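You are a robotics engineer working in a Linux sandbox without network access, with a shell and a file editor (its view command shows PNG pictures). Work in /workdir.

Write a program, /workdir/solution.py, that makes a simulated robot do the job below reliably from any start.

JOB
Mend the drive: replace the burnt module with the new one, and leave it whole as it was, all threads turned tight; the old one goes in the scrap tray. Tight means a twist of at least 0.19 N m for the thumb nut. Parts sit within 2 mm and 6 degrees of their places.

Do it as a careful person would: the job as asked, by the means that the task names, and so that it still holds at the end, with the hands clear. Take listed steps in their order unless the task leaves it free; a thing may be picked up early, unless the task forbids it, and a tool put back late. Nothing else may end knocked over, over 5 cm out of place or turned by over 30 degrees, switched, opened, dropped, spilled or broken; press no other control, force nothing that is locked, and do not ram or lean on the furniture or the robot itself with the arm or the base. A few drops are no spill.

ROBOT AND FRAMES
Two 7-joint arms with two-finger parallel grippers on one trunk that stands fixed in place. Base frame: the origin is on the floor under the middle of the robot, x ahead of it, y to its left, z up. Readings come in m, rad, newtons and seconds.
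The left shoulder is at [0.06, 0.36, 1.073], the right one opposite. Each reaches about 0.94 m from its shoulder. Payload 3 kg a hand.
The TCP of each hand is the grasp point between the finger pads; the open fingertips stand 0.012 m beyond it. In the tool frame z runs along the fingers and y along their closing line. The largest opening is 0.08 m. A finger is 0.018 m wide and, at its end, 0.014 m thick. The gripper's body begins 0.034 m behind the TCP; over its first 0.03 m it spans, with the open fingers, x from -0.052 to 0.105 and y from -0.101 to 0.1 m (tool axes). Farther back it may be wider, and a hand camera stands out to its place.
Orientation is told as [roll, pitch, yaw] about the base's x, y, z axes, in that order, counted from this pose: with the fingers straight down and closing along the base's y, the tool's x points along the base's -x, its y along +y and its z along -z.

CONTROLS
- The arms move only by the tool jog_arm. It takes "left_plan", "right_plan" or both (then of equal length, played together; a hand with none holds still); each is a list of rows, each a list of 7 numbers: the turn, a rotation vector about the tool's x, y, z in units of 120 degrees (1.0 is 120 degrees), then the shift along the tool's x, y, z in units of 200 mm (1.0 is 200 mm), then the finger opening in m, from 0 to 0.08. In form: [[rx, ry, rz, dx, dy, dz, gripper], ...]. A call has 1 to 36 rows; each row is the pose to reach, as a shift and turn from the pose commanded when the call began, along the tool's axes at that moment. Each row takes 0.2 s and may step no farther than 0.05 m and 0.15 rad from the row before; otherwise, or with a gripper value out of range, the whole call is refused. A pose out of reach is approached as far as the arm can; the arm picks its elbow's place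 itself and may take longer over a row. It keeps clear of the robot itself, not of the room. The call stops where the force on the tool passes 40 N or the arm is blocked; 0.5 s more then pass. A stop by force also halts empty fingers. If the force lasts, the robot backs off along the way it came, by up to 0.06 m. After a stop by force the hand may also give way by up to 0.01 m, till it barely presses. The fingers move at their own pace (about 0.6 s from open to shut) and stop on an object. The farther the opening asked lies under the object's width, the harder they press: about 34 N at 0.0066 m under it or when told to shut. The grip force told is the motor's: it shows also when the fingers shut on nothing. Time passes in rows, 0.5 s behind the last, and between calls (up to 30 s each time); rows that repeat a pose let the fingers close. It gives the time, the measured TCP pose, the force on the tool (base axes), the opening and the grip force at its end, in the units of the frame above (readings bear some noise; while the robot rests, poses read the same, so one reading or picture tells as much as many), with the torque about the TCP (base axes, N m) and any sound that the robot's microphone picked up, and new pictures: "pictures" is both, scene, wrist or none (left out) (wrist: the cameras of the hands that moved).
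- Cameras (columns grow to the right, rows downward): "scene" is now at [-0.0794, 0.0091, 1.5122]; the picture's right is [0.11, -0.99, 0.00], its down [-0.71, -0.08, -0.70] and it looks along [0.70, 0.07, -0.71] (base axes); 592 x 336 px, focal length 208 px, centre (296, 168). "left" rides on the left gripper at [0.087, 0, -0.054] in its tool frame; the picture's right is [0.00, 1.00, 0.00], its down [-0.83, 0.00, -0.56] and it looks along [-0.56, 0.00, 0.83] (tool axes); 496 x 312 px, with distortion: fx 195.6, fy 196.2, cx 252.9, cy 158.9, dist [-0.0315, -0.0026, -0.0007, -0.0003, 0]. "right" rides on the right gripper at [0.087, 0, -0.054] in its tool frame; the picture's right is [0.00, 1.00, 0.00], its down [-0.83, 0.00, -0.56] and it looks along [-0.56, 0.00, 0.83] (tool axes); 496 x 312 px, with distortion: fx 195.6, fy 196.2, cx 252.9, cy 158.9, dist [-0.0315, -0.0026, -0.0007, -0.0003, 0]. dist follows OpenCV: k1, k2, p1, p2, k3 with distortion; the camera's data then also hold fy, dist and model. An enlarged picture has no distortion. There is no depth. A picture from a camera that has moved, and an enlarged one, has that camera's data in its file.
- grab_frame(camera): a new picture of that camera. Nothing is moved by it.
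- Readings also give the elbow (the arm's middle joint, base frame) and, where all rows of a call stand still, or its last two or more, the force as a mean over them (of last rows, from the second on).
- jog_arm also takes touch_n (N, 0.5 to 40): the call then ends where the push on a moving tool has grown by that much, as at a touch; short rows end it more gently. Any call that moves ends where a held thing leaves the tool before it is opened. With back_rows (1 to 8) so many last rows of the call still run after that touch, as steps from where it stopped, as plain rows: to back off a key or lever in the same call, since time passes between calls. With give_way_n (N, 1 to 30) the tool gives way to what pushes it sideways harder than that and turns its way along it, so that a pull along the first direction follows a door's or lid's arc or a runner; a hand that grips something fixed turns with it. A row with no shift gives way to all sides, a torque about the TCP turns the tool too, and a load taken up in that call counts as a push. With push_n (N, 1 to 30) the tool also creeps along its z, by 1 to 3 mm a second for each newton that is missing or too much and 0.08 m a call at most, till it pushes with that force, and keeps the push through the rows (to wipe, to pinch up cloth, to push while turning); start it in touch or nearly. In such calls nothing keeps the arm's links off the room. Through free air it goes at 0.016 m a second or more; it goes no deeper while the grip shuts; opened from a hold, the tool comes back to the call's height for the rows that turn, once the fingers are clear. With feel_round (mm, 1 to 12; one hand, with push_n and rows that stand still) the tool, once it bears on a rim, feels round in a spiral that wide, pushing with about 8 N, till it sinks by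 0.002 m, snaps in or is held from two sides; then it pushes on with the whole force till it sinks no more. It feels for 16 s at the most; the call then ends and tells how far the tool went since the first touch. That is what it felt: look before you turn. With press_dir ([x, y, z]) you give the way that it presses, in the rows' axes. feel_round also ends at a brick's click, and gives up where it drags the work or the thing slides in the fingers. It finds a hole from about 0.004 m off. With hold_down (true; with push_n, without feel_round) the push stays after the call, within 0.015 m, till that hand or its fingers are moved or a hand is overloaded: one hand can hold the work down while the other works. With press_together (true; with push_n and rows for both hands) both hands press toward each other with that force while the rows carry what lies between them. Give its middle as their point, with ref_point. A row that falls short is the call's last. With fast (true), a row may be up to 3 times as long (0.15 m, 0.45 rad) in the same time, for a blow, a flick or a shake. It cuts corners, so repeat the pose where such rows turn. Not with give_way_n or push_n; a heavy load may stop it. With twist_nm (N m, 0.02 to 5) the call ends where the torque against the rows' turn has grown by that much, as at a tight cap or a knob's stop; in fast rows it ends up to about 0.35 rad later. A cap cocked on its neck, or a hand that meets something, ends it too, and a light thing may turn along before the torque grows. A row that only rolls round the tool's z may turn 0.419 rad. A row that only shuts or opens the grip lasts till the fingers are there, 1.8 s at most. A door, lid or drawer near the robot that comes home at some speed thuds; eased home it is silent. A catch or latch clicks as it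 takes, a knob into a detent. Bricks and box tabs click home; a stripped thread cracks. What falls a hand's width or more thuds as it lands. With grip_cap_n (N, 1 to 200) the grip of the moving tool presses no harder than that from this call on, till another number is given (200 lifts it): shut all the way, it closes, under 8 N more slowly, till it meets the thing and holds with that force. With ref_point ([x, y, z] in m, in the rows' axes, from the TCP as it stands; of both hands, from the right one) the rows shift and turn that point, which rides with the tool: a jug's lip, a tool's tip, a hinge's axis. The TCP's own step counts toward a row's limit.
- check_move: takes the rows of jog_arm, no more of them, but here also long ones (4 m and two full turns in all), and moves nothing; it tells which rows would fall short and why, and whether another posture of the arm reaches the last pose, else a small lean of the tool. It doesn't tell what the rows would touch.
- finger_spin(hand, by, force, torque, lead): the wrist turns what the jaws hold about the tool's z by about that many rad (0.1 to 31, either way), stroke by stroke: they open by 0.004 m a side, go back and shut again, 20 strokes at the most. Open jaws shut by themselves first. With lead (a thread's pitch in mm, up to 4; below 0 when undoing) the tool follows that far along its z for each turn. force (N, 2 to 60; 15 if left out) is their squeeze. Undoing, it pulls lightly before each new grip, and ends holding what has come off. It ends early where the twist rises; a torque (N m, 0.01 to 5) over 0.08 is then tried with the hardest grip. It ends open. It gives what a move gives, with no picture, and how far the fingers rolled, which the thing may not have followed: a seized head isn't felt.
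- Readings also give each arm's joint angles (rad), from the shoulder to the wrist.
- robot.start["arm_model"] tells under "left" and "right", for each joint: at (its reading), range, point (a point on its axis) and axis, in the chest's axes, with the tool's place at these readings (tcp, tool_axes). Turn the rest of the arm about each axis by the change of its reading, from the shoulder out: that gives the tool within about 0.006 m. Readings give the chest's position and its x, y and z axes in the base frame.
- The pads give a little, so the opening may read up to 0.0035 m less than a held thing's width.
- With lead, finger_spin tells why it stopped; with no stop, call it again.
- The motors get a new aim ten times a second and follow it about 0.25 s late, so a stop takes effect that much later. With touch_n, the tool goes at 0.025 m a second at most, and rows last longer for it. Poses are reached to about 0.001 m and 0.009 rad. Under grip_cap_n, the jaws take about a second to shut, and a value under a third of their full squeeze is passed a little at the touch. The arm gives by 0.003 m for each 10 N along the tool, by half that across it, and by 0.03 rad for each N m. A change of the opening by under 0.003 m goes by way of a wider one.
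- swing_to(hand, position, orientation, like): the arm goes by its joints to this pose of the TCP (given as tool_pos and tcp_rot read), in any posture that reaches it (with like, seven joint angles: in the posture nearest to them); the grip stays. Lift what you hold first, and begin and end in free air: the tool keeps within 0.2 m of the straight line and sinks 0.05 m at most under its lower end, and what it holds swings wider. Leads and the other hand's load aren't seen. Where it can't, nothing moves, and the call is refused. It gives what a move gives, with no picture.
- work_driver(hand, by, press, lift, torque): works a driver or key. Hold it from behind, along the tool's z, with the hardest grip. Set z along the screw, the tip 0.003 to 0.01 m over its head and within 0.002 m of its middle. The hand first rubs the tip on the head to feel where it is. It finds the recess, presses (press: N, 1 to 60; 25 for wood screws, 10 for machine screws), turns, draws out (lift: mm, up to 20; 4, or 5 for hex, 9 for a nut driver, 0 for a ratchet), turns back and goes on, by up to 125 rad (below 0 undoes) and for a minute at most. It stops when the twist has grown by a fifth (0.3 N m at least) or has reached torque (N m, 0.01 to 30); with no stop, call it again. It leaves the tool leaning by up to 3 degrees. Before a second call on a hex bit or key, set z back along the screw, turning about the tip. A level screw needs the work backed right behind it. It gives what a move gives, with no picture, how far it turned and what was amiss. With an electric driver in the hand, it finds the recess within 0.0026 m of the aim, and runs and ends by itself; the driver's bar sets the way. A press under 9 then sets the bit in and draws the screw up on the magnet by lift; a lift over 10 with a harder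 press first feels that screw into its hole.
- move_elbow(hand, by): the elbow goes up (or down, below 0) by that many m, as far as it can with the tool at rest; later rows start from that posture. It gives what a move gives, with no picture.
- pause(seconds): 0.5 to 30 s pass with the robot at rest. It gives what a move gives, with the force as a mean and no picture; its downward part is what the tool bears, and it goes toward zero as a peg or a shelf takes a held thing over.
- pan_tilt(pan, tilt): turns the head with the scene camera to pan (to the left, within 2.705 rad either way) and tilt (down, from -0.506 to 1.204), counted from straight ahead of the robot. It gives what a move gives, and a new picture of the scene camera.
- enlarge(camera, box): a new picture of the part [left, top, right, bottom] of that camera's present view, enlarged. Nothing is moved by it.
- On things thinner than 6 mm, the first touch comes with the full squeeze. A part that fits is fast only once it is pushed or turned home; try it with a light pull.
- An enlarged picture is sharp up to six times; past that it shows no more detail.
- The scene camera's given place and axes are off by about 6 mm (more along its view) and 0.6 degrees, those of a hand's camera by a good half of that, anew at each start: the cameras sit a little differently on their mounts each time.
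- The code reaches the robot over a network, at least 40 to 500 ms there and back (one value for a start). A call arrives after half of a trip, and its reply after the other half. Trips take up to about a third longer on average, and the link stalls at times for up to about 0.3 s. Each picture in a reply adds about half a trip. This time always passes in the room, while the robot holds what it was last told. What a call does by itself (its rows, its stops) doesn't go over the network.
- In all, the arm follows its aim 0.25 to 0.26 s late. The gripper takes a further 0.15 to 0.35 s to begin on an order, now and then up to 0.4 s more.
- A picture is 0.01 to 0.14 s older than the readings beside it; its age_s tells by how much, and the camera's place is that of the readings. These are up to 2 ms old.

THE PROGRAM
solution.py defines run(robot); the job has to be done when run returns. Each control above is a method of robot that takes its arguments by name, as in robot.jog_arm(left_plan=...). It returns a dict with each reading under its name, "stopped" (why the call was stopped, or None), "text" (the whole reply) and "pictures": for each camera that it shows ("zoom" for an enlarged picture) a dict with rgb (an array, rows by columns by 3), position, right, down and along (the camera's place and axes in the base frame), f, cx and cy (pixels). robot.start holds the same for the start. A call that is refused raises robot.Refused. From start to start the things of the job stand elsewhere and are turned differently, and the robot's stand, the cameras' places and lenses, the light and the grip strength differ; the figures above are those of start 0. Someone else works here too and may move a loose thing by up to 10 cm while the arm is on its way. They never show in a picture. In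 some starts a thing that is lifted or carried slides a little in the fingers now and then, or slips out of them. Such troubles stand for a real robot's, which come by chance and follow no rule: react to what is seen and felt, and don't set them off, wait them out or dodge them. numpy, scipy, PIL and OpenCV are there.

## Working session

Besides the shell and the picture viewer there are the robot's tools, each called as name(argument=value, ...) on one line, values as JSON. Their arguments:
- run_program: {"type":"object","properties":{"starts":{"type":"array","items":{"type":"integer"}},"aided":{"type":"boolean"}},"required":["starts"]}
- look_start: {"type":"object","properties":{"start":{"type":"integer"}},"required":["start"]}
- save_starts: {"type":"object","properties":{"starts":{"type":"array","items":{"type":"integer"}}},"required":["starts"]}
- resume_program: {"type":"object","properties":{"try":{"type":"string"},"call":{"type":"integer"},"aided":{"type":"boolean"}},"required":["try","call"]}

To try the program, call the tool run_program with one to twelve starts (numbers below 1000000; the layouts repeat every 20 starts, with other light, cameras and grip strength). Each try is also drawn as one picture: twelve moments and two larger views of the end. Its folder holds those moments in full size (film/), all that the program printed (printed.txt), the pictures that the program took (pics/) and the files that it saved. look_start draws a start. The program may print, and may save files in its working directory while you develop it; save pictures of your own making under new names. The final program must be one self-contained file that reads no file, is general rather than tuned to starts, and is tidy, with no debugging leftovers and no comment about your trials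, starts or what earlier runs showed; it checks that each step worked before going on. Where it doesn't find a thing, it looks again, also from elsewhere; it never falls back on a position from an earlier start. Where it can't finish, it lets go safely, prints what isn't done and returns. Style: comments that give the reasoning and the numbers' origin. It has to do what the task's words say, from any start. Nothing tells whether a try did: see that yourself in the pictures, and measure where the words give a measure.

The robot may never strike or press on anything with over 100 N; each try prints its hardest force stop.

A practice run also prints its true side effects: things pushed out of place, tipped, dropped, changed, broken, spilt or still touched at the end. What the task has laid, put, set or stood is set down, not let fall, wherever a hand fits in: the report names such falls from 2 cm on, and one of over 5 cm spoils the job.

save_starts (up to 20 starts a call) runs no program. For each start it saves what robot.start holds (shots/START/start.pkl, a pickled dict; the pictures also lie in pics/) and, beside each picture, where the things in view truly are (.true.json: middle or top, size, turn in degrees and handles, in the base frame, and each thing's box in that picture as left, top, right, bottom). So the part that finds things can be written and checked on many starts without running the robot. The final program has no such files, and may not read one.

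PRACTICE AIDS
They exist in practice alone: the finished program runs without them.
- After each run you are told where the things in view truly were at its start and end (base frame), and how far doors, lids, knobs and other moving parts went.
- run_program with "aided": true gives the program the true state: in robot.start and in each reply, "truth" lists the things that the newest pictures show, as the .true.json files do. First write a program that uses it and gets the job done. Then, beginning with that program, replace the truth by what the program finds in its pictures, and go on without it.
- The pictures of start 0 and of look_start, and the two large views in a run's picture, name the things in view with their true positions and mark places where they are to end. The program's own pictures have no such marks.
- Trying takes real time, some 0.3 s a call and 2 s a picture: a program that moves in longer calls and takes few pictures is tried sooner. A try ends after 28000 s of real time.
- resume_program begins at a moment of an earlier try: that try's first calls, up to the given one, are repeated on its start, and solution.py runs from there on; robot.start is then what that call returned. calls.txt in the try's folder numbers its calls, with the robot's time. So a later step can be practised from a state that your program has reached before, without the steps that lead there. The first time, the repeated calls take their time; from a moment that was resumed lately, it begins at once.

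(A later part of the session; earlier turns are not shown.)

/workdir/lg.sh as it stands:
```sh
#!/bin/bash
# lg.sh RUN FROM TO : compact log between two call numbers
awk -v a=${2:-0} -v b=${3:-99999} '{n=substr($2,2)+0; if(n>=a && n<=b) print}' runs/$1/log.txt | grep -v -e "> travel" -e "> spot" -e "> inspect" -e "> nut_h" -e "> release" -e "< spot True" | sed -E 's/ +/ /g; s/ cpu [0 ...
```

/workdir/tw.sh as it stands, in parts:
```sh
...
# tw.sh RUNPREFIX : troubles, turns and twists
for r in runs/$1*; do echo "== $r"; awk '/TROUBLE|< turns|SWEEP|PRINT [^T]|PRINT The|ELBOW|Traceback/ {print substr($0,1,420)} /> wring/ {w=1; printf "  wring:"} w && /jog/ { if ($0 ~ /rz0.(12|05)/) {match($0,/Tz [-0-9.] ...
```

```bash
cd /workdir; for s in 18 11 2 7; do echo == $s; grep -e TROUBLE -e INJECT -e "> screw_on" -e "> unscrew" -e "< loose" -e "< confirm"  runs/042_start$s/log.txt | sed -E 's/ +/ /g; s/ cpu.*//' | cut -c1-150 | awk -v s=$s '{n=substr($2,2)+0} (s==18&&n>480)||(s==11&&n>100)||(s==2&&n>280)||(s==7&&n<260)'; done
```

```text
== 18
1109.1 #496 > screw_on second nut
1133.4 #511 INJECT drop second nut (714.7 119.7 838.5 y158.0 t1.9)
1136.7 #513 !! TROUBLE the second nut slipped out of the fingers
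1139.7 #515 > screw_on second nut
1167.1 #524 < confirm True (713.2 120.2 828.7 y158.0 t0.2) ERR [ 0.2 -0.8 0.2] y-20.0 tilt 0
1195.1 #540 !! TROUBLE the second nut doesn't come free
1198.2 #542 > screw_on second nut
1264.5 #561 < confirm True (717.2 -38.4 750.4 y170.0 t89.5) ERR [-0.2 -0.1 -1.5] y1.0 tilt 90
1264.5 #561 !! TROUBLE there is no room for the fingers round the second nut
1274.4 #563 > screw_on second nut
1275.9 #565 !! TROUBLE there is no room for the fingers round the second nut
1279.5 #567 > screw_on second nut
1280.8 #569 !! TROUBLE there is no room for the fingers round the second nut
1284.4 #571 > screw_on second nut
1285.7 #573 !! TROUBLE there is no room for the fingers round the second nut
1289.3 #575 > screw_on second nut
1290.6 #577 !! TROUBLE there is no room for the fingers round the second nut
1294.2 #579 > screw_on second nut
1295.5 #581 !! TROUBLE there is no room for the fingers round the second nut
== 11
 305.3 #117 !! TROUBLE the second nut slipped out of the fingers
 307.7 #119 > unscrew second nut
 333.3 #128 < confirm False (631.5 82.8 850.3 y84.7 t0.4) ERR [ 5.4 24.7 22.8] y-4.3 tilt 90
 349.5 #134 < confirm False (631.5 82.8 850.3 y84.7 t0.4) ERR [ 5.4 24.7 22.8] y-4.3 tilt 90
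 367.5 #140 < confirm False (631.5 82.8 850.3 y84.7 t0.4) ERR [ 9.4 9.7 25.8] y16.7 tilt 18
 392.5 #149 < confirm False (631.5 82.8 850.3 y84.7 t0.4) ERR [ 9.4 9.7 25.8] y16.7 tilt 18
 411.2 #155 < confirm False (631.5 82.8 850.3 y84.7 t0.4) ERR [ 9.4 9.7 25.8] y16.7 tilt 18
 428.8 #161 < confirm False (631.5 82.8 850.3 y84.7 t0.4) ERR [ 9.4 9.7 25.8] y16.7 tilt 18
 453.5 #170 < confirm True (623.7 74.1 824.3 y83.2 t17.2) ERR [ 0.2 -0.5 -0.6] y15.2 tilt 18
 453.5 #170 < loose (622.2 72.1 840.1 y-140.2 t177.7) lean -0 w 24.5 rest 0.00
 475.9 #179 INJECT drop second nut (723.7 99.2 776.3 y84.6 t5.7)
 478.8 #181 !! TROUBLE the second nut slipped out of the fingers
 481.2 #183 > unscrew second nut
 505.4 #192 < confirm True (731.1 105.7 752.0 y38.1 t90.9) ERR [-0.1 -0.6 -0.1] y-0.9 tilt 90
 505.4 #192 < loose (742.2 114.6 758.7 y-141.1 t150.0) lean 30 w 24.5 rest 0.20
 652.7 #285 INJECT move scrap tray 0.086 (553.9 -225.6 740.0 y-18.4 t0.0)
 663.4 #291 < confirm True (560.8 -139.2 740.0 y-12.4 t0.0) ERR [-0.2 -0.2 0.5] y0.6 tilt 0
 674.5 #300 INJECT move new module 0.066 (405.0 -118.6 748.0 y-62.7 t0.0)
 706.5 #311 < confirm True (354.9 -74.1 747.9 y-53.5 t0.7) ERR [-0. -0. -0.1] y0.5 tilt 0
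 850.4 #418 > screw_on first nut
 957.0 #475 > screw_on second nut
 972.7 #486 INJECT drop second nut (634.4 86.1 848.8 y61.5 t0.8)
 975.3 #488 !! TROUBLE the second nut slipped out of the fingers
 977.9 #490 > screw_on second nut
1002.6 #499 < confirm True (689.1 79.7 755.0 y42.1 t179.6) ERR [ 0.1 -0.2 0.5] y16.1 tilt 180
1002.6 #499 < loose (690.4 80.2 756.7 y-160.4 t170.0) lean 10 w 24.5 rest 2.00
1052.3 #524 < confirm True (780.4 149.7 755.2 y87.1 t180.0) ERR [ 0.4 -0.3 0.7] y15.1 tilt 180
1052.3 #524 < loose (774.3 150.0 756.1 y177.1 t130.0) lean -50 w 24.5 rest 1.20
1103.9 #546 < confirm True (780.7 158.2 751.6 y-0.8 t89.5) ERR [ 0.3 -0.3 -0.4] y3.2 tilt 90
1103.9 #546 < loose (780.3 150.8 757.6 y177.0 t179.5) lean 0 w 15.0 rest 1.00
1153.9 #570 < confirm True (785.7 155.9 751.6 y177.4 t90.3) ERR [ 0.4 0.4 -0.5] y0.4 tilt 90
1153.9 #570 < loose (785.4 148.4 757.5 y-2.9 t179.7) lean 0 w 15.0 rest 1.00
1209.6 #596 < confirm True (780.3 157.9 751.5 y169.8 t90.1) ERR [-0.1 0.4 -0.5] y-7.2 tilt 90
1209.6 #596 < loose (779.6 143.7 758.4 y87.0 t150.0) lean 30 w 24.5 rest 0.20
1256.7 #613 !! TROUBLE the second nut can't be stood up
1259.2 #615 > screw_on second nut
1276.6 #627 !! TROUBLE the second nut slipped out of the fingers
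1279.4 #629 > screw_on second nut
1302.6 #638 < confirm True (727.8 126.5 739.6 y171.0 t0.4) ERR [-0.1 0.4 0.1] y7.0 tilt 0
== 2
 614.4 #300 INJECT drop finger guard (574.2 196.5 829.8 y-142.1 t0.4)
 617.3 #302 !! TROUBLE the finger guard slipped out of the fingers
 645.4 #313 < confirm True (572.9 194.5 749.9 y-125.9 t23.4) ERR [ 0.3 -0.3 -0.5] y0.1 tilt 23
 645.4 #313 < loose (581.7 188.2 773.0 y-35.9 t150.0) lean 30 w 50.0 rest 0.00
 735.0 #351 > screw_on first nut
 735.0 #351 INJECT move first nut 0.061 (577.9 139.5 740.0 y32.1 t0.0)
 765.4 #362 < confirm True (587.7 78.6 739.9 y31.9 t0.7) ERR [-0.2 -0.4 0.4] y14.9 tilt 0
 881.2 #414 > screw_on second nut
== 7
 45.7 #12 > unscrew first nut
 133.9 #49 > unscrew second nut
 265.4 #116 INJECT drop fan (646.3 131.0 834.6 y-132.6 t0.5)
 268.0 #118 !! TROUBLE the fan slipped out of the fingers
 311.2 #129 < confirm True (686.3 45.9 755.0 y-162.2 t179.8) ERR [ 0.3 -0.1 0.5] y-0.2 tilt 180
 311.2 #129 < loose (672.8 41.6 756.6 y-162.2 t130.0) lean -50 w 50.0 rest 2.00
 386.9 #154 < confirm True (641.0 30.9 754.9 y-162.4 t179.7) ERR [-0. -0.1 0.4] y-0.4 tilt 180
 386.9 #154 < loose (641.0 30.9 755.4 y-162.4 t179.7) lean 0 w 50.0 rest 2.00
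 463.3 #175 < confirm True (640.6 31.3 755.0 y-72.3 t179.8) ERR [ 0.6 0.3 -11.5] y0.7 tilt 180
 463.3 #175 < loose (616.6 23.7 757.7 y-162.3 t140.0) lean -40 w 50.0 rest 1.00
 508.1 #186 !! TROUBLE the arm was stopped: the pose is out of reach
 509.1 #187 !! TROUBLE the arm was stopped: the pose is out of reach
 556.7 #202 < confirm True (601.6 47.0 765.2 y132.5 t90.3) ERR [-0.1 -0.2 0.2] y28.5 tilt 90
 556.7 #202 < loose (613.4 49.9 791.7 y-166.4 t145.0) lean 35 w 50.0 rest 0.10
```

```bash
cd /workdir; ./lg.sh 042_start18 524 546 | cut -c1-165 | grep -v "match.*e-"; echo; ./lg.sh 042_start7 183 192 | cut -c1-165; echo; grep -n "out of reach" runs/042_start2/log.txt | head -1
```

```text
1167.1 #524 match m186_524_second_nut 0.72 n263 e8.4 (713.2 120.2 828.7 y-120.0 t0.2) ERR [0.2 -0.8 0.2] y17.0 tilt 0
1167.1 #524 < confirm True (713.2 120.2 828.7 y158.0 t0.2) ERR [0.2 -0.8 0.2] y-20.0 tilt 0
1167.1 #524 > take second nut
1174.8 #525 jog n4 rz0.26 d [-1.1 -3.3 17.6] g38.5 -> [714.4 121.7 873.5] j7 -3.02 gap 38.2 F [-0.3, 0.0, -0.2] Tz 0.0 
1176.1 #526 jog n2 rz0.00 d [-0.6 1.8 10.7] g38.5 -> [712.4 120.1 863.2] j7 -3.01 gap 38.2 F [-0.2, -0.2, -0.7] Tz -0.02 
1177.1 #527 jog n1 rz0.00 d [0.7 -0.4 0.4] g38.5 -> [713.6 120.2 861.9] j7 -3.02 gap 38.2 F [-0.6, 0.2, 0.7] Tz 0.01 
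1178.2 #528 jog n1 rz-0.01 d [-0.4 0.1 -0.9] g38.5 -> [713.6 120.6 862.6] j7 -3.02 gap 38.2 F [0.5, 0.4, -0.3] Tz -0.01 
1180.1 #529 jog n5 rz0.00 d [-0.3 0.4 17.9] g38.5 {'touch_n': 10} -> [713. 119.7 843.9] j7 -3.01 gap 38.2 F [0.0, 0.1, -0.2] Tz -0.01 
1181.2 #530 jog n1 rz0.00 d [-0. -0.6 -0.8] g38.5 -> [712.9 120.5 846.] j7 -3.01 gap 38.2 F [0.3, 0.2, 0.1] Tz 0.0 
1182.3 #531 jog n1 rz-0.01 d [0.3 0.1 1.3] g38.5 -> [712.6 120.6 844.3] j7 -3.00 gap 38.2 F [-0.1, 0.5, -0.5] Tz 0.02 
1183.3 #532 jog n1 rz0.00 d [0.7 0.1 -0.4] g38.5 -> [712.8 119.8 844.6] j7 -3.01 gap 38.2 F [0.7, -0.3, -0.8] Tz 0.0 
1184.8 #533 jog n1 rz0.00 d [0. 0. 0.] g20.5 -> [713.2 120.4 844.5] j7 -3.01 gap 23.7 F [0.9, 1.6, 0.5] Tz -0.04 
1186.2 #534 jog n1 rz0.00 d [0. 0. 0.] g0.0 -> [713.2 120.4 844.5] j7 -3.01 gap 23.6 F [-1.3, 2.3, 0.7] Tz -0.06 
1186.2 #534 > lift
1187.7 #535 jog n5 rz0.00 d [0. 0.1 -22.] g0.0 {'touch_n': 8} -> [712.7 120.2 846.1] j7 -3.01 gap 23.6 F [0.3, 0.2, -0.1] Tz 0.04 TOUCH3ged by as much 
1189.1 #536 jog n5 rz0.00 d [0.4 -0.3 -20.4] g0.0 {'touch_n': 8} -> [712.8 120.5 845.1] j7 -3.01 gap 23.6 F [1.1, -0.2, 0.1] Tz -0.01 TOUCH3ged by as much 
1190.5 #537 jog n5 rz0.00 d [0.5 0.1 -21.4] g0.0 {'touch_n': 8} -> [714.1 120.1 848.6] j7 -3.01 gap 23.6 F [0.0, 1.8, 7.6] Tz 0.01 TOUCH3ged by as much 
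1191.5 #538 jog n1 rz0.00 d [-1. 0. 4.1] g0.0 -> [714.2 120. 848.6] j7 -3.01 gap 23.5 F [-3.6, 2.6, 13.4] Tz 0.0 
1193.4 #539 jog n1 rz0.00 d [0. 0. 0.] g34.5 -> [714.2 119.8 848.6] j7 -3.00 gap 34.4 F [0.5, -0.8, -0.2] Tz -0.01 ['heard: thud']
1195.1 #540 jog n4 rz-0.00 d [0.1 -0.1 -30.] g34.5 -> [712.3 120.1 870.5] j7 -3.01 gap 34.4 F [0.1, -0.2, -0.3] Tz -0.01 
1195.1 #540 !! TROUBLE the second nut doesn't come free
1195.1 #540 PRINT Trying again, as the second nut doesn't come free.
1195.1 #540 > recover
1196.5 #541 jog n1 rz0.00 d [0. 0. 0.] g44.4 -> [712.3 119.8 870.4] j7 -3.01 gap 44.1 F [0.2, 0.5, 0.1] Tz 0.0 
1198.2 #542 jog n4 rz0.00 d [-0.1 0.2 -30.] g44.4 -> [712.1 120.5 900.1] j7 -3.02 gap 44.1 F [0.2, 0.3, 0.8] Tz -0.03 
1198.2 #542 > screw_on second nut
1198.2 #542 > straddle second nut
1203.9 #543 jog n24 rz-2.83 d [1.3 -0.2 6.9] g60.0 -> [713.9 120. 893.3] j7 -0.40 gap 60.3 F [-0.6, 0.6, -0.5] Tz -0.01 
1208.2 #544 jog n17 rz-1.89 d [-0.2 0.2 4.7] g60.0 -> [714. 119.9 889.1] j7 1.32 gap 60.3 F [-0.6, -0.3, -0.4] Tz 0.03 
1208.2 #545 match m187_545_drive 0.62 n1083 e13.9 (690.5 91.6 740.0 y-128.0 t0.0) ERR [-0.5 -0.4 0.] y0.0 tilt 0
1208.2 #545 < nut_height None (713.5 120.6 832.6 y159.1 t0.3) ERR [45.5 56.6 10.1] y12.1 tilt 0
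1215.1 #546 jog n21 rz2.33 d [-0.7 0.4 0.3] g60.0 -> [714. 120.6 888.2] j7 -0.81 gap 60.3 F [0.5, 0.3, 0.8] Tz 0.01 

498.1 #183 jog n4 rz-0.00 d [10.9 0.1 -13.] g0.0 {'touch_n': 8} -> [617.6 23.8 773.7] j7 -0.91 gap 49.0 F [0.6, -0.9, -0.7] Tz 0.01 
498.1 #184 match m078_184_fan 0.78 n334 e10.6 (642.1 31.5 771.3 y-72.3 t179.3) ERR [0. -0.6 -0.2] y-0.3 tilt 180
498.1 #184 < held True fan tool off grip [-0.1 -25.9 16.4] [-103.6 -103.9 -38.3] ERR [0. -0.6 -0.2] y-0.3 tilt 180
498.1 #184 > park
506.6 #185 jog n36 rz-2.18 d [33.5 1. -34.4] g0.0 -> [619.1 24.7 822.1] j7 -0.39 gap 49.0 F [0.7, 0.5, -0.9] Tz -0.04 
508.1 #186 jog n6 rz-0.21 d [6.5 1.4 11.7] g0.0 -> [622.6 23.5 820.8] j7 -0.02 gap 49.0 F [-0.3, -0.7, 0.2] Tz -0.01 
508.1 #186 !! TROUBLE the arm was stopped: the pose is out of reach
508.1 #186 PRINT Trying again, as the arm was stopped: the pose is out of reach.
508.1 #186 > recover
508.1 #186 > park
509.1 #187 jog n3 rz-0.00 d [-4.5 24.8 22.2] g0.0 -> [629.6 25.7 821.6] j7 -0.10 gap 49.0 F [0.8, -0.1, -1.2] Tz 0.02 
509.1 #187 !! TROUBLE the arm was stopped: the pose is out of reach
509.1 #187 PRINT Trying again, as the arm was stopped: the pose is out of reach.
509.1 #187 > recover
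509.1 #187 > park
511.7 #188 jog n8 rz-0.52 d [33.8 4. -17.6] g0.0 -> [602.1 46.8 809.] j7 0.51 gap 49.0 F [1.1, -0.2, -0.5] Tz 0.03 
511.7 #189 match m079_189_fan 0.66 n330 e8.4 (604.7 47.6 782.9 y104.1 t91.2) ERR [-0. 0.4 -0.3] y0.1 tilt 90
511.7 #189 < held True fan tool off grip [0. -25.8 17.9] [-104.3 -104.9 -37.1] ERR [-0. 0.4 -0.3] y0.1 tilt 90
511.7 #189 > set_down
513.2 #190 jog n3 rz0.00 d [1.9 1.1 1.6] g0.0 -> [600.2 49.1 808.2] j7 0.46 gap 49.0 F [0.7, -1.0, -0.1] Tz 0.0 
516.0 #191 jog n11 rz-0.00 d [13.5 -1.4 14.8] g0.0 {'touch_n': 5} -> [603.2 48.7 792.2] j7 0.48 gap 49.0 F [-0.3, 0.3, 0.9] Tz 0.02 TOUCH11ged by as muc 
517.1 #192 jog n1 rz0.00 d [0. 0. 0.] g60.0 -> [603.2 47.7 792.4] j7 0.48 gap 60.3 F [0.5, -0.3, -0.2] Tz 0.0 

389: 464.1 #199     !! TROUBLE the arm was stopped: the pose is out of reach
```

```bash
cd /workdir; ls; cat build.sh; wc -l src/*; cat src/g_job.py
```

```text
__pycache__
build.sh
dev
ed.py
lg.sh
mont.py
old
pics
runs
shots
solution.py
src
start0
tab.py
tw.sh
v
#!/bin/bash
# build.sh [extra files]: joins the sources into solution.py
cd /workdir; cat src/*.py "$@" > solution.py; python -m py_compile solution.py && wc -l solution.py
   87 src/a_geom.py
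  220 src/b_shapes.py
  235 src/c_eye.py
  133 src/d_hand.py
  190 src/e_bench.py
  356 src/f_look.py
  651 src/g_job.py
 1872 total
# ---------------------------------------------------------------- the job

STROKE = 2 * WRIST_PLAY + 0.012  # three quarters of a turn, so that the pads meet flats again
PITCH = 1 * MM  # of the studs' thread
THREAD = 6.0  # turns from where a nut takes to where it meets the guard, 6 mm lower
NUT_OPEN = 0.035
NUT_HOLD = 0.0205  # a light hold for running the nut, which lets it find its own axis
TIGHT = 0.42  # N m: 0.19 is asked; rubbing and the readings' noise may make up another 0.2
BEAR_DOWN = 4.5 * MM  # some 10 N on the nut; under its own 13 N alone the drive would turn along


class Job(Scene):
    """The steps of the job. Each can be begun anew after a Trouble, from whatever state that left."""

    def __init__(self, robot):
        super().__init__(robot)
        self.dragged = np.zeros(3)  # how far the drive was slid
        self.tried = []  # tool poses of the grips tried on fallen parts
        self.turns = dict.fromkeys(self.nuts, 0.0)  # how far each nut has been screwed on again

    # ------------------------------------------------------------ first look

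    def find_bench(self):
        """Find the mat with the head's camera. Returns its near part's middle and the heading across it."""
        picture = self.robot.start["pictures"]["scene"]
        for pan in (0.2, -0.3, 0.7, None):
            if self.bench.see_mat([View(picture, frame())]):
                near = self.bench.places[self.bench.mat & (length(self.bench.places[..., :2] - SHOULDER) < REACH)]
                if len(near):
                    sides = np.diff(self.bench.corners[:3], axis=0)
                    across = sides[np.argmin(length(sides))]
                    return near.mean(0), wrap(np.arctan2(across[1], across[0]), np.pi)
            if pan is not None:
                picture = self.robot.pan_tilt(pan=pan, tilt=0.8)["pictures"]["scene"]
        raise Trouble("the bench isn't found")

    def survey(self):
        """Look over the bench from high up until the drive, the tray and the new module are found."""
        middle, yaw = self.find_bench()
        wanted, views = (*self.supports, self.new), []
        for thing in wanted:
            thing.put(None)
        for ahead, aside, swing in ((-0.09, 0.14, 0), (-0.09, -0.12, 0), (-0.02, 0, 0.8), (-0.02, 0, -0.8), (0, -0.2, 0)):
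            place = carry(standing(middle, yaw), (ahead, aside, 0.31))  # the leaflets are 0.27 m high
            self.go(raised(self.hand.pose, max(0, place[2] - self.hand.pose[2, 3])),
                    tool(within_reach(place), yaw + swing), opening=WIDE)
            if not views:
                view = self.look()
                green = view.coloured("green") > 0
                if green.mean() > 0.05:
                    self.balance = MAT_RGB / np.median(view.rgb[green] * 255, 0)
            views.append(self.look())
            if len(views) < 2 or not self.bench.see_mat(views):
                continue
            for thing in wanted:
                fit = max((fit for view in views for fit in self.search(view, thing)), key=evidence, default=NO_FIT)
                if fit.share >= GLIMPSED:
                    thing.put(self.turned_as_before(thing, fit.pose))
            if all(thing.local is not None for thing in wanted if thing is not self.plate):
                return views
        raise Trouble("not found: " + ", ".join(thing.name for thing in wanted if thing.local is None))

    def calibrate(self, wide):
        """Fit the camera's mount and the drive's pose together, in pictures from all round the drive.

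        Turning the hand tells the mount's shift from the drive's; moving it does so for their headings.
        """
        views = []
        for wrist, aside, height in ((0.4, 0.03, 0.16), (-1.3, -0.03, 0.14), (-3.0, 0.02, 0.15)):
            heading = standing(self.drive.pose[:3, 3], bearing(self.drive.middle) + wrist)
            self.travel(tool(within_reach(carry(heading, (0, aside, height))), yaw_of(heading)))
            views.append(self.look_at(self.drive, 0.02))
        parts = [(member.shape, frame() if member is self.drive else member.local) for member in self.group(self.drive)]
        fits = [self.match([view], self.drive, [self.drive.pose], grid(*[spread(0.016, 0.002)] * 3), 2 * MM,
                           np.array([0.01, 0.01, 0.03, 3 * MM, 3 * MM, 3 * MM])) for view in views]
        if min(fit.share for fit in fits) < SEEN:
            raise Trouble("the drive isn't where it was seen")
        # Each picture alone puts the drive a little elsewhere: by the mount's shift, turned with the hand.
        rows = np.vstack([np.hstack([np.eye(3)[:, :2], -view.pose[:3, :3]]) for view in views])
        seen = np.concatenate([fit.pose[:3, 3] - self.drive.pose[:3, 3] for fit in fits])
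        solved = np.linalg.lstsq(rows, seen, rcond=None)[0]
        pose = standing(self.drive.pose[:3, 3] + (*solved[:2], 0), yaw_of(fits[0].pose))
        for group in (views, views + wide):
            mount = self.mount @ frame(solved[2:]) if group is views else views[0].mount
            for view in group:
                view.mount, view.others = mount, []
            pose = refine(group, parts, pose, LEVEL, slack=2 * MM, mount_freedom=MOUNT).pose
        if any(refine([view], parts, pose, 0 * LEVEL).share < 0.85 * fit.share for view, fit in zip(views, fits)):
            raise Trouble("the pictures of the drive don't agree")
        self.mount = views[0].mount
        self.drive.put(pose)
        return views

    def get_bearings(self):
        Hand(self.robot, "right").move(tool((0.35, -0.40, 1.15), 0))  # out of the left arm's way
        wide = self.survey()
        close = self.calibrate(wide)
        for thing in (self.tray, self.plate, self.new):
            for view in wide:
                self.notice(thing, view)
        self.bench.see_mat(wide + close)
        self.bench.see_strangers(wide + close, self.bodies())

    # ------------------------------------------------------------ taking and setting down

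    def find_drive(self, view=None):
        """Measure the drive from where the hand is. False if it had to be searched for."""
        if self.spot(self.drive, view):
            return True
        self.seek(self.drive)
        return False

    def locate(self, thing, goal):
        """Measure a part from right above it, or search for it."""
        for _ in range(3):
            if thing.lost:
                break
            self.hover(thing, yaw_of(thing.pose @ self.best_grip(thing, goal)))
            view = self.look_at(thing.carrier or thing)
            if thing.carrier is not self.drive or self.find_drive(view):
                expected = thing.pose
                if not self.spot(thing, view):
                    break
                if apart(expected, thing.pose)[0] < 5 * MM:  # else the picture may have cut it off
                    return
        self.seek(thing)

    def is_on_drive(self, thing):
        return np.all(np.abs(carry(inv(self.drive.pose), thing.middle)[:2]) < self.drive.size[:2] / 2 + 0.01)

    def way_out(self, thing, pose):
        """For a module between the studs, the level direction out to the side of the tool pose; else zero."""
        x, y, z = carry(inv(self.drive.pose), thing.middle)
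        if thing not in (self.burnt, self.new) or abs(x) > 0.012 or abs(y) > 0.025 or z > 0.045:
            return np.zeros(3)
        return self.drive.pose[:3, 1] * np.sign(carry(inv(self.drive.pose) @ pose, (0, 0, -0.05))[1])

    def best_grip(self, thing, goal):
        cloud, relief = hand_cloud(thing.width + 0.01), self.bench.relief(self.bodies(but=[thing]), 0)
        return min(thing.grips, key=lambda grip: sum(self.awkwardness(pose @ grip, cloud, relief)
                                                     for pose in (thing.pose, goal) if pose is not None))

    def loose_grip(self, thing):
        """A free grip, with its width, on a part that lies anyhow: a new one that is firm and rights the part."""
        options, relief = [], self.bench.relief([], 0)
        for grip, width, area in thing.loose_grips():
            pose, cloud = thing.pose @ grip, hand_cloud(width + 0.012)
            if self.bench.headroom(relief, carry(pose, cloud)) > 1.5 * MM:
                lever = length((carry(pose, (0, 0, 0.006)) - thing.middle)[:2])
                again = sum(np.all(np.array(apart(pose, other)) < (0.01, 20 * DEG)) for other in self.tried)
                cost = (thing.rest(grip)[0] + 20 * MM ** 2 / area + 10 * lever + 0.1 * (np.pi - tilt_of(pose))
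                        + self.awkwardness(pose, cloud, relief) + 0.6 * again)
                options.append((cost, grip, width))
        for margin in (2.5 * MM, MM, 0):
            for _, grip, width in sorted(options, key=lambda option: option[0]):
                if self.is_free(thing.pose @ grip, width + 0.012, margin):
                    self.tried.append(thing.pose @ grip)
                    return grip, width
        raise Trouble(f"there is no room for the fingers round the {thing.name}")

    def shut_on(self, thing, grip, width):
        self.hand.grip(0.0)
        if abs(self.hand.gap + 0.001 - width) > 0.003:  # the pads give about 1 mm
            raise Trouble(f"the fingers didn't close on the {thing.name}")
        self.grasped = self.hand.gap
        thing.put(self.hand.pose @ inv(grip), self.hand)

    def take(self, thing, grip, width):
        """Shut the fingers on a part with the tool at grip, and lift it clear."""
        target = thing.pose @ grip
        above = thing.shape.highest(thing.pose) + 0.019 - target[2, 3]  # the fingertips 5 mm over its top
        out = self.way_out(thing, target)  # the fingers pass the studs by 2 mm only, so they come from the side
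        self.travel(frame(0.03 * out) @ raised(target, above + 0.01), width + (0.010 if out.any() else 0.014))
        thing.lose()  # should it not end in the fingers, they may have pushed it
        self.settle(frame(0.004 * out) @ raised(target, above))
        if self.touch(target, 10, step=4 * MM) > 3 * MM:
            raise Trouble(f"the fingers met something on the way to the {thing.name}")
        if apart(self.hand.pose, target)[0] > 0.7 * MM:
            self.settle(target)
        if thing in self.nuts and tilt_of(target) > 175 * DEG and abs(thing.pose[2, 2]) > 0.98:
            self.find_flats(WRIST_MIDDLE)
        self.shut_on(thing, grip, width)
        self.lift()
        self.inspect_load()

    def pick(self, thing, goal=None):
        """Take a part from wherever it is, with a grip that also suits the goal pose.

        One that has fallen is first stood up on the mat, in up to three moves. Scrap is taken as it lies.
        """
        for _ in range(5):
            self.locate(thing, goal)
            grip = self.best_grip(thing, goal)
            if thing.carrier is self.drive or (tilt_of(thing.pose) < 4 * DEG
                                               and self.is_free(thing.pose @ grip, thing.width + 0.01)):
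                return self.take(thing, grip, thing.width)
            self.take(thing, *self.loose_grip(thing))
            if thing.is_scrap:
                return None
            self.park()
        raise Trouble(f"the {thing.name} can't be stood up")

    def lift(self):
        """Straight up, just clear of the ground or else off the studs; a module leaves between them."""
        thing, start = self.held, self.hand.pose
        out, on_drive, height = self.way_out(thing, start), self.is_on_drive(thing), SPARE + 0.003
        if on_drive and thing not in (self.burnt, self.new):
            height += BENCH + STUD_TOP * MM - thing.shape.lowest(thing.pose)
        # The drive would come along at some 12 N. A stop or two may be only rubbing on the studs.
        if all(self.touch(raised(start, height), 8, step=5 * MM) < -3 * MM for _ in range(3)):
            self.go(start, step=0.005)
            self.release(self.drive if on_drive else None)
            raise Trouble(f"the {thing.name} doesn't come free")
        if out.any():
            self.go(frame(0.01 * out) @ raised(start, height), frame(0.06 * out) @ raised(start, height), step=0.015)

    def release(self, carrier=None):
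        thing, start = self.held, self.hand.pose
        thing.put(thing.pose, carrier)
        out = self.way_out(thing, start)
        self.hand.grip(min(WIDE, self.hand.gap + 0.011))
        self.go(frame(0.004 * out) @ raised(start, 0.012), frame(0.012 * out) @ raised(start, 0.03), step=0.01)

    def over(self, place):
        """The tool pose in which the load touches the place, a frame on its support."""
        grip = inv(self.held.local)
        return place @ self.held.rest(grip)[1] @ grip

    def set_down(self, place, carrier=None):
        """Lower the load until it stands on the place, and let go. The hand keeps its heading."""
        place = standing(place[:3, 3], yaw_of(self.hand.pose) - yaw_of(self.over(frame())))
        thing, target = self.held, self.over(place)
        distance, angle = apart(self.hand.pose, raised(target, SPARE))
        if distance > 0.015 or angle > 3 * DEG:
            self.travel(raised(target, SPARE))
        if self.touch(raised(target, -4 * MM), 5) > 8 * MM:
            raise Trouble(f"something is in the way under the {thing.name}")
        settled = place @ thing.rest(inv(thing.local))[2]
        thing.put(frame((self.hand.pose - target)[:3, 3] * (1, 1, 0)) @ settled, self.hand)
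        self.release(carrier)
        if tilt_of(settled) > DEG or apart(settled, self.hand.pose @ inv(target) @ place)[1] > 3 * DEG:
            thing.lose()

    def parking_place(self):
        """A place for the load on free mat nearby, with room for the hand and away from the edge."""
        thing, bench, over = self.held, self.bench, self.over(frame())
        relief, cloud = bench.relief(self.bodies(), 6 * MM), hand_cloud(min(WIDE, thing.width + 0.02))
        room = bench.distance(bench.mat & (relief < BENCH + MM))
        radius = max(thing.size[0] / 2, 0.034)  # the open fingers need that much round a small part
        is_plain = tilt_of(over) > 155 * DEG and thing.rest(inv(thing.local))[0] < 1
        wanted = radius + (0.015 if is_plain else 0.1)  # and a hand that leans, now or to right it, much more
        cost = (length(bench.places - self.hand.pose[:3, 3] * (1, 1, 0) - UP * BENCH)
                + 6 * np.maximum(0, wanted - room) + 2 * np.maximum(0, 0.1 - bench.distance(bench.top))
                + 30 * np.maximum(0, length(bench.places[..., :2] - SHOULDER) - REACH + 0.02))
< truncated lines 283-385 >
...hing)

    def check_hold(self):
        """A load that has slid far is better set down and taken anew."""
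        distance, angle = min((apart(inv(self.held.local), grip) for grip in self.held.grips), key=lambda gap: gap[1])
        if distance > 0.007 or angle > 8 * DEG:
            raise Trouble(f"the {self.held.name} has slid in the fingers")

    def check_seated(self, thing):
        """See that a part sits within the 2 mm and 6 degrees that are asked. If not, a look from aside decides."""
        believed = thing.local
        for swing in (0, np.copysign(0.7, WRIST_MIDDLE - self.hand.wrist)):
            self.hover(thing, yaw_of(self.hand.pose) + swing)
            view = self.look_at(self.drive)
            if not self.find_drive(view):
                view = self.look_at(self.drive)
            thing.local = believed
            if self.spot(thing, view):
                distance, angle = apart(thing.local, thing.seat)
                if distance < 1.9 * MM and abs(wrap(angle, np.pi)) < 5 * DEG:
                    return
        raise Trouble(f"the {thing.name} isn't seen in its place")

    # ------------------------------------------------------------ the nuts

    def slide_drive(self, way):
        """Take the whole drive by its stack and slide it along the mat."""
        fan = self.layers[1]
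        cloud, relief = hand_cloud(WIDE), self.bench.relief([], 0)
        grip = min((grip @ turn((0, lean, 0)) for grip in fan.grips for lean in (0, -0.17, 0.17)),
                   key=lambda grip: self.awkwardness(fan.pose @ grip, cloud, relief))
        self.hover(self.drive, yaw_of(fan.pose @ grip))
        if not self.find_drive():
            raise Trouble("the drive was moved")
        target = raised(fan.pose @ grip, 0.001)
        short = max(0, stretch_of(target) - 0.8)  # the wide fingers make up for what the arm lacks
        target[:2, 3] -= short * (target[:2, 3] - SHOULDER) / length(target[:2, 3] - SHOULDER)
        self.travel(raised(target, 0.04), WIDE)
        self.settle(raised(target, 0.028))
        if self.touch(target, 10, step=4 * MM) > 3 * MM:
            raise Trouble("the fingers met something on the way to the drive")
        self.hand.grip(0.0)
        start, before = self.hand.pose, self.drive.pose
        self.go(raised(start, 0.002), frame(way) @ raised(start, 0.002), frame(way) @ start, step=0.003)
        self.drive.put(frame((self.hand.pose - start)[:3, 3] * (1, 1, 0)) @ before)
        self.dragged += (self.drive.pose - before)[:3, 3]
        self.hand.grip(0.07)
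        self.go(raised(self.hand.pose, 0.045), step=0.015)
        self.hover(self.drive, yaw_of(self.hand.pose))
        self.find_drive()

    def bring_within_reach(self):
        """Turning a nut needs the hand upright over it, which a stretched arm can't do."""
        far = max((carry(self.drive.pose, nut.seat[:3, 3])[:2] - SHOULDER for nut in self.nuts), key=length)
        if length(far) > REACH + 0.008:
            self.slide_drive(-np.array([*far, 0]) * (1 - (REACH - 0.002) / length(far)))

    def slide_back(self):
        """Leave the drive within 2 cm of where it stood; the last bit may be beyond the arm."""
        if length(self.dragged) > 0.03:
            self.slide_drive(self.dragged * (0.02 / length(self.dragged) - 1))

    def nut_grip(self, nut, wrist):
        """The tool pose at the nut, on its flats, with the last joint as near to that angle as they allow."""
        yaw = bearing(nut.middle) + wrist
        return tool(carry(nut.pose, nut.grips[0][:3, 3]), yaw + wrap(yaw_of(nut.pose) - yaw, np.pi / 4))

    def find_flats(self, wrist):
        """Across its corners the nut is 1.5 mm wider, and the hold is unsteady; roll towards that wrist angle then."""
        self.hand.grip(NUT_HOLD)
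        if self.hand.gap > 0.0246:
            self.hand.roll(np.copysign(np.pi / 8, wrap(wrist_of(self.hand.pose) - wrist)), NUT_OPEN)

    def straddle(self, nut, wrist):
        """Bring the open fingers round a nut on its stud. False if none is seen there from any side."""
        for heading in (wrist, WRIST_MIDDLE, 2 * WRIST_MIDDLE - wrist, wrist):
            self.bring_within_reach()
            self.travel(raised(self.nut_grip(nut, heading), 0.04), 0.06)
            view = self.look_at(self.drive)
            if self.find_drive(view) and self.nut_height(nut, view) is not None:
                break
        else:
            nut.lose()
            return False
        target = self.nut_grip(nut, wrist)
        if heading != wrist:
            self.travel(raised(target, 0.04))
        self.go(raised(target, 0.016), opening=NUT_OPEN + 0.003)
        self.settle(raised(target, 0.016))
        if self.touch(target, 10, step=4 * MM) > 3 * MM:
            raise Trouble(f"the fingers met something on the way to the {nut.name}")
        self.settle(target)
        return True

    def unscrew(self, nut):
        """Undo a nut stroke by stroke until a light pull lifts it, and set it aside."""
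        if nut.carrier is not self.drive or not self.straddle(nut, WRIST_MIDDLE - WRIST_PLAY):
            return self.set_aside(nut)
        self.find_flats(WRIST_MIDDLE - WRIST_PLAY)
        turns_left = THREAD + 0.2 - max(0, nut.local[2, 3] - nut.seat[2, 3]) / PITCH
        for stroke in range(15):
            if self.hand.roll(-STROKE, NUT_HOLD if stroke else 0.0, PITCH):  # the first one breaks it loose
                raise Trouble(f"the {nut.name} doesn't turn")
            turns_left -= STROKE / (2 * np.pi)
            if turns_left < 0:  # a free nut may stop a pull too, as its side load on the stud falls away
                on_thread = self.hand.pose
                if any(self.touch(raised(on_thread, 6 * MM), 3.5, step=MM) > -2.5 * MM for _ in range(3)):
                    break
                self.hand.move(on_thread)
            self.hand.roll(STROKE, NUT_OPEN)
        else:
            raise Trouble(f"the {nut.name} doesn't come off")
        self.shut_on(nut, nut.grips[0], nut.width)
        self.lift()
        self.inspect_load()
        return self.park()

    def start_nut(self, nut):
        """Set a nut on its stud and turn it until the thread has taken it."""
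        self.bring_within_reach()
        self.pick(nut)
        stud = nut.seat[:3, 3] * (1, 1, 0) + UP * STUD_TOP * MM

        def over_stud(height):
            tip = carry(self.drive.pose, stud) + UP * height
            upright = tool((0, 0, 0), bearing(tip) + WRIST_MIDDLE + WRIST_PLAY)
            return frame(tip - carry(upright, nut.local[:3, 3])) @ upright

        self.travel(over_stud(SPARE + 0.002))
        self.line_up(lambda: over_stud(0.004))
        if length(nut.local[:2, 3]) > 3.5 * MM or nut.local[2, 3] > 0.022 or np.pi - tilt_of(nut.local) > 4 * DEG:
            raise Trouble(f"the {nut.name} has slid in the fingers")
        # Over the stud it sinks by 4 mm. If it bears on the tip instead, the hand feels round for the hole.
        if self.touch(over_stud(-0.006), 5, step=1.5 * MM) > 4 * MM:
            self.hand.grip(0.0, push_n=5, feel_round=3)
            self.check_load()
        if (self.hand.pose - over_stud(-0.006))[2, 3] > 4 * MM:
            raise Trouble(f"the {nut.name} doesn't go onto its stud")
        axis = [float(nut.local[0, 3]), 0.0, 0.0]
        self.turns[nut] = 0.0
        self.screw(nut, STROKE, 0.0, step=0.3, push_n=4, ref_point=axis)
        self.check_load()
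        nut.put(standing([*carry(self.drive.pose, stud)[:2], nut.pose[2, 3]], yaw_of(self.hand.pose)), self.drive)
        self.hand.roll(-STROKE, NUT_OPEN, ref_point=axis)

    def screw(self, nut, angle, opening, **options):
        """Roll the hand with the nut and count how far that went. Returns why it was stopped, if so."""
        heading, wrist = yaw_of(self.hand.pose), self.hand.wrist
        stopped = self.hand.roll(angle, opening, **options)
        roughly = wrist - self.hand.wrist  # the other joints take a small part of the turn
        self.turns[nut] += (roughly + wrap(heading - yaw_of(self.hand.pose) - roughly)) / (2 * np.pi)
        return stopped

    def screw_on(self, nut):
        """Run a nut down to just over the guard.

        The stack stands on the narrow module, so a nut that goes farther alone tips it and jams. There is
        no twist to tell of that, so the turns are counted. The pictures, good to some 0.6 mm, are too
        coarse for it, but they show if the count is out by a whole turn.
        """
        if nut.carrier is not self.drive or not self.straddle(nut, WRIST_MIDDLE + WRIST_PLAY):
            self.start_nut(nut)
        misses, stops = [], 0
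        for _ in range(16):
            view = self.look_at(self.drive)
            height = self.nut_height(nut, view) if self.find_drive(view) else None
            if height is None:
                raise Trouble(f"the {nut.name} isn't seen on its stud")
            misses.append(THREAD - height / PITCH - self.turns[nut])
            if len(misses) > 2 and abs(np.median(misses[-3:])) > 1.1:
                self.turns[nut] += np.median(misses[-3:])
                misses = []
            left = (THREAD - 0.04 - self.turns[nut]) * 2 * np.pi
            if height < 1.5 * MM and (left < 0.15 or stops):
                return
            if stops > 1:
                self.unscrew(nut)
                raise Trouble(f"the {nut.name} was cocked")
            if left < 0.15:
                continue
            target = tool(carry(nut.pose, nut.grips[0][:3, 3]), yaw_of(self.hand.pose))
            if apart(self.hand.pose, target)[0] > 0.8 * MM:
                self.go(target)
            self.hand.grip(NUT_HOLD)
            before = self.turns[nut]
            options = {"push_n": 4, "step": 0.3} if height > 5.6 * MM else {"twist_nm": 0.12, "pitch": PITCH}
            stops = stops + 1 if self.screw(nut, min(left, STROKE), NUT_HOLD, **options) else 0
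            nut.put(standing(nut.pose[:3, 3], yaw_of(self.hand.pose)), self.drive)
            flats = int(8 * (self.turns[nut] - before) + 0.2)
            self.hand.roll(-flats * np.pi / 4, NUT_OPEN)
        raise Trouble(f"the {nut.name} doesn't run down")

    def wring(self):
        """Turn in small steps until the nut sets the full twist against the resting hand. False at the wrist's end.

        The twist rises by about 0.6 N m a radian. If it stays over 0.33 N m for eight steps, or the
        nut's corners begin to spread the pads, no more is to be had, and that is well over what is asked.
        """
        twists, gap = [0.0], self.hand.gap
        while self.hand.wrist > WRIST_MIDDLE - WRIST_PLAY:
            if self.hand.roll(0.12 if len(twists) > 1 and twists[-1] < 0.22 else 0.05, 0.0, PITCH) or len(twists) > 80:
                raise Trouble("the hand can't turn the nut")
            twists.append(self.hand.twist)
            high = sum(twist > 0.33 for twist in twists)
            if high > 7 or (high > 1 and (np.mean(twists[-2:]) > TIGHT or self.hand.gap > gap + 0.5 * MM)):
                return True
        return False

    def tighten(self, nut):
        near = apart(self.hand.pose, self.nut_grip(nut, wrist_of(self.hand.pose)))[0] < 3 * MM
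        if not near and not self.straddle(nut, WRIST_MIDDLE + WRIST_PLAY):
            raise Trouble(f"the {nut.name} isn't seen on its stud")
        for _ in range(3):
            self.find_flats(WRIST_MIDDLE)
            self.hand.grip(0.0)
            self.hand.advance(BEAR_DOWN)
            tight = self.wring()
            self.hand.advance(-BEAR_DOWN)
            nut.put(standing(nut.pose[:3, 3], yaw_of(self.hand.pose)), self.drive)
            if tight:
                self.hand.grip(NUT_OPEN)
                return self.go(raised(self.hand.pose, 0.03), step=0.01)
            self.hand.roll(-STROKE, NUT_OPEN)
        raise Trouble(f"the {nut.name} doesn't get tight")

    # ------------------------------------------------------------ all of it

    def recover(self):
        """Empty the hand and get it clear, whatever it was doing."""
        self.check_load()
        if self.held:
            if self.is_on_drive(self.held) and self.held.pose[2, 3] < BENCH + STUD_TOP * MM + 0.005:
                self.lift()
            self.park()
        else:
            self.hand.grip(min(WIDE, max(self.hand.gap + 0.01, NUT_OPEN)))
            self.go(raised(self.hand.pose, 0.03), step=0.008)

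    def attempt(self, action, *arguments, tries=8):
        for left in reversed(range(tries)):
            try:
                if left < tries - 1:
                    self.recover()
                return action(*arguments)
            except (Trouble, self.robot.Refused) as trouble:
                if not left:
                    raise Trouble(trouble) from trouble
                print(f"Trying again, as {trouble}.")

    def finish(self):
        """Check the whole once more. A finger may hide a nut, so there are looks from other sides."""
        self.check_seated(self.layers[-1])
        nuts = self.nuts
        for wrist in (0, 1.5, -1.5):
            self.hover(self.drive, bearing(self.drive.middle) + WRIST_MIDDLE + wrist)
            view = self.look_at(self.drive)
            if self.find_drive(view):
                heights = [self.nut_height(nut, view) for nut in nuts]
                nuts = [nut for nut, height in zip(nuts, heights) if height is None or height > 1.5 * MM]
            if not nuts:
                return
        raise Trouble(f"the {nuts[0].name} isn't seen down on the guard")

    def withdraw(self):
        self.travel(tool(within_reach([*(self.hand.pose[:2, 3] + SHOULDER) / 2 + (0.15, 0), BENCH + 0.3]), 0), WIDE)

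    def steps(self):
        return [("find the things", self.get_bearings),
                *((f"take the {nut.name} off", self.unscrew, nut) for nut in self.nuts),
                *((f"lift the {part.name} off", self.set_aside, part) for part in reversed(self.layers)),
                ("scrap the burnt module", self.scrap, self.burnt),
                *((f"fit the {part.name}", self.fit, part) for part in (self.new, *self.layers)),
                *((f"screw the {nut.name} on", self.screw_on, nut) for nut in self.nuts),
                *((f"tighten the {nut.name}", self.tighten, nut) for nut in reversed(self.nuts)),
                ("slide the drive back", self.slide_back),
                ("check the drive", self.finish)]


def run(robot):
    job = Job(robot)
    steps = job.steps()
    try:
        while steps:
            job.attempt(*steps[0][1:])
            steps.pop(0)
    except Trouble as trouble:
        print(f"Stopped, as {trouble}. Not done: " + "; ".join(step[0] for step in steps))
    try:
        if steps:
            job.attempt(job.recover, tries=2)
        job.attempt(job.withdraw, tries=2)
    except Trouble:
        print("The hand can't be taken clear.")
    if not steps:
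        print("The drive is mended, both nuts are tight and the burnt module lies in the scrap tray.")
```

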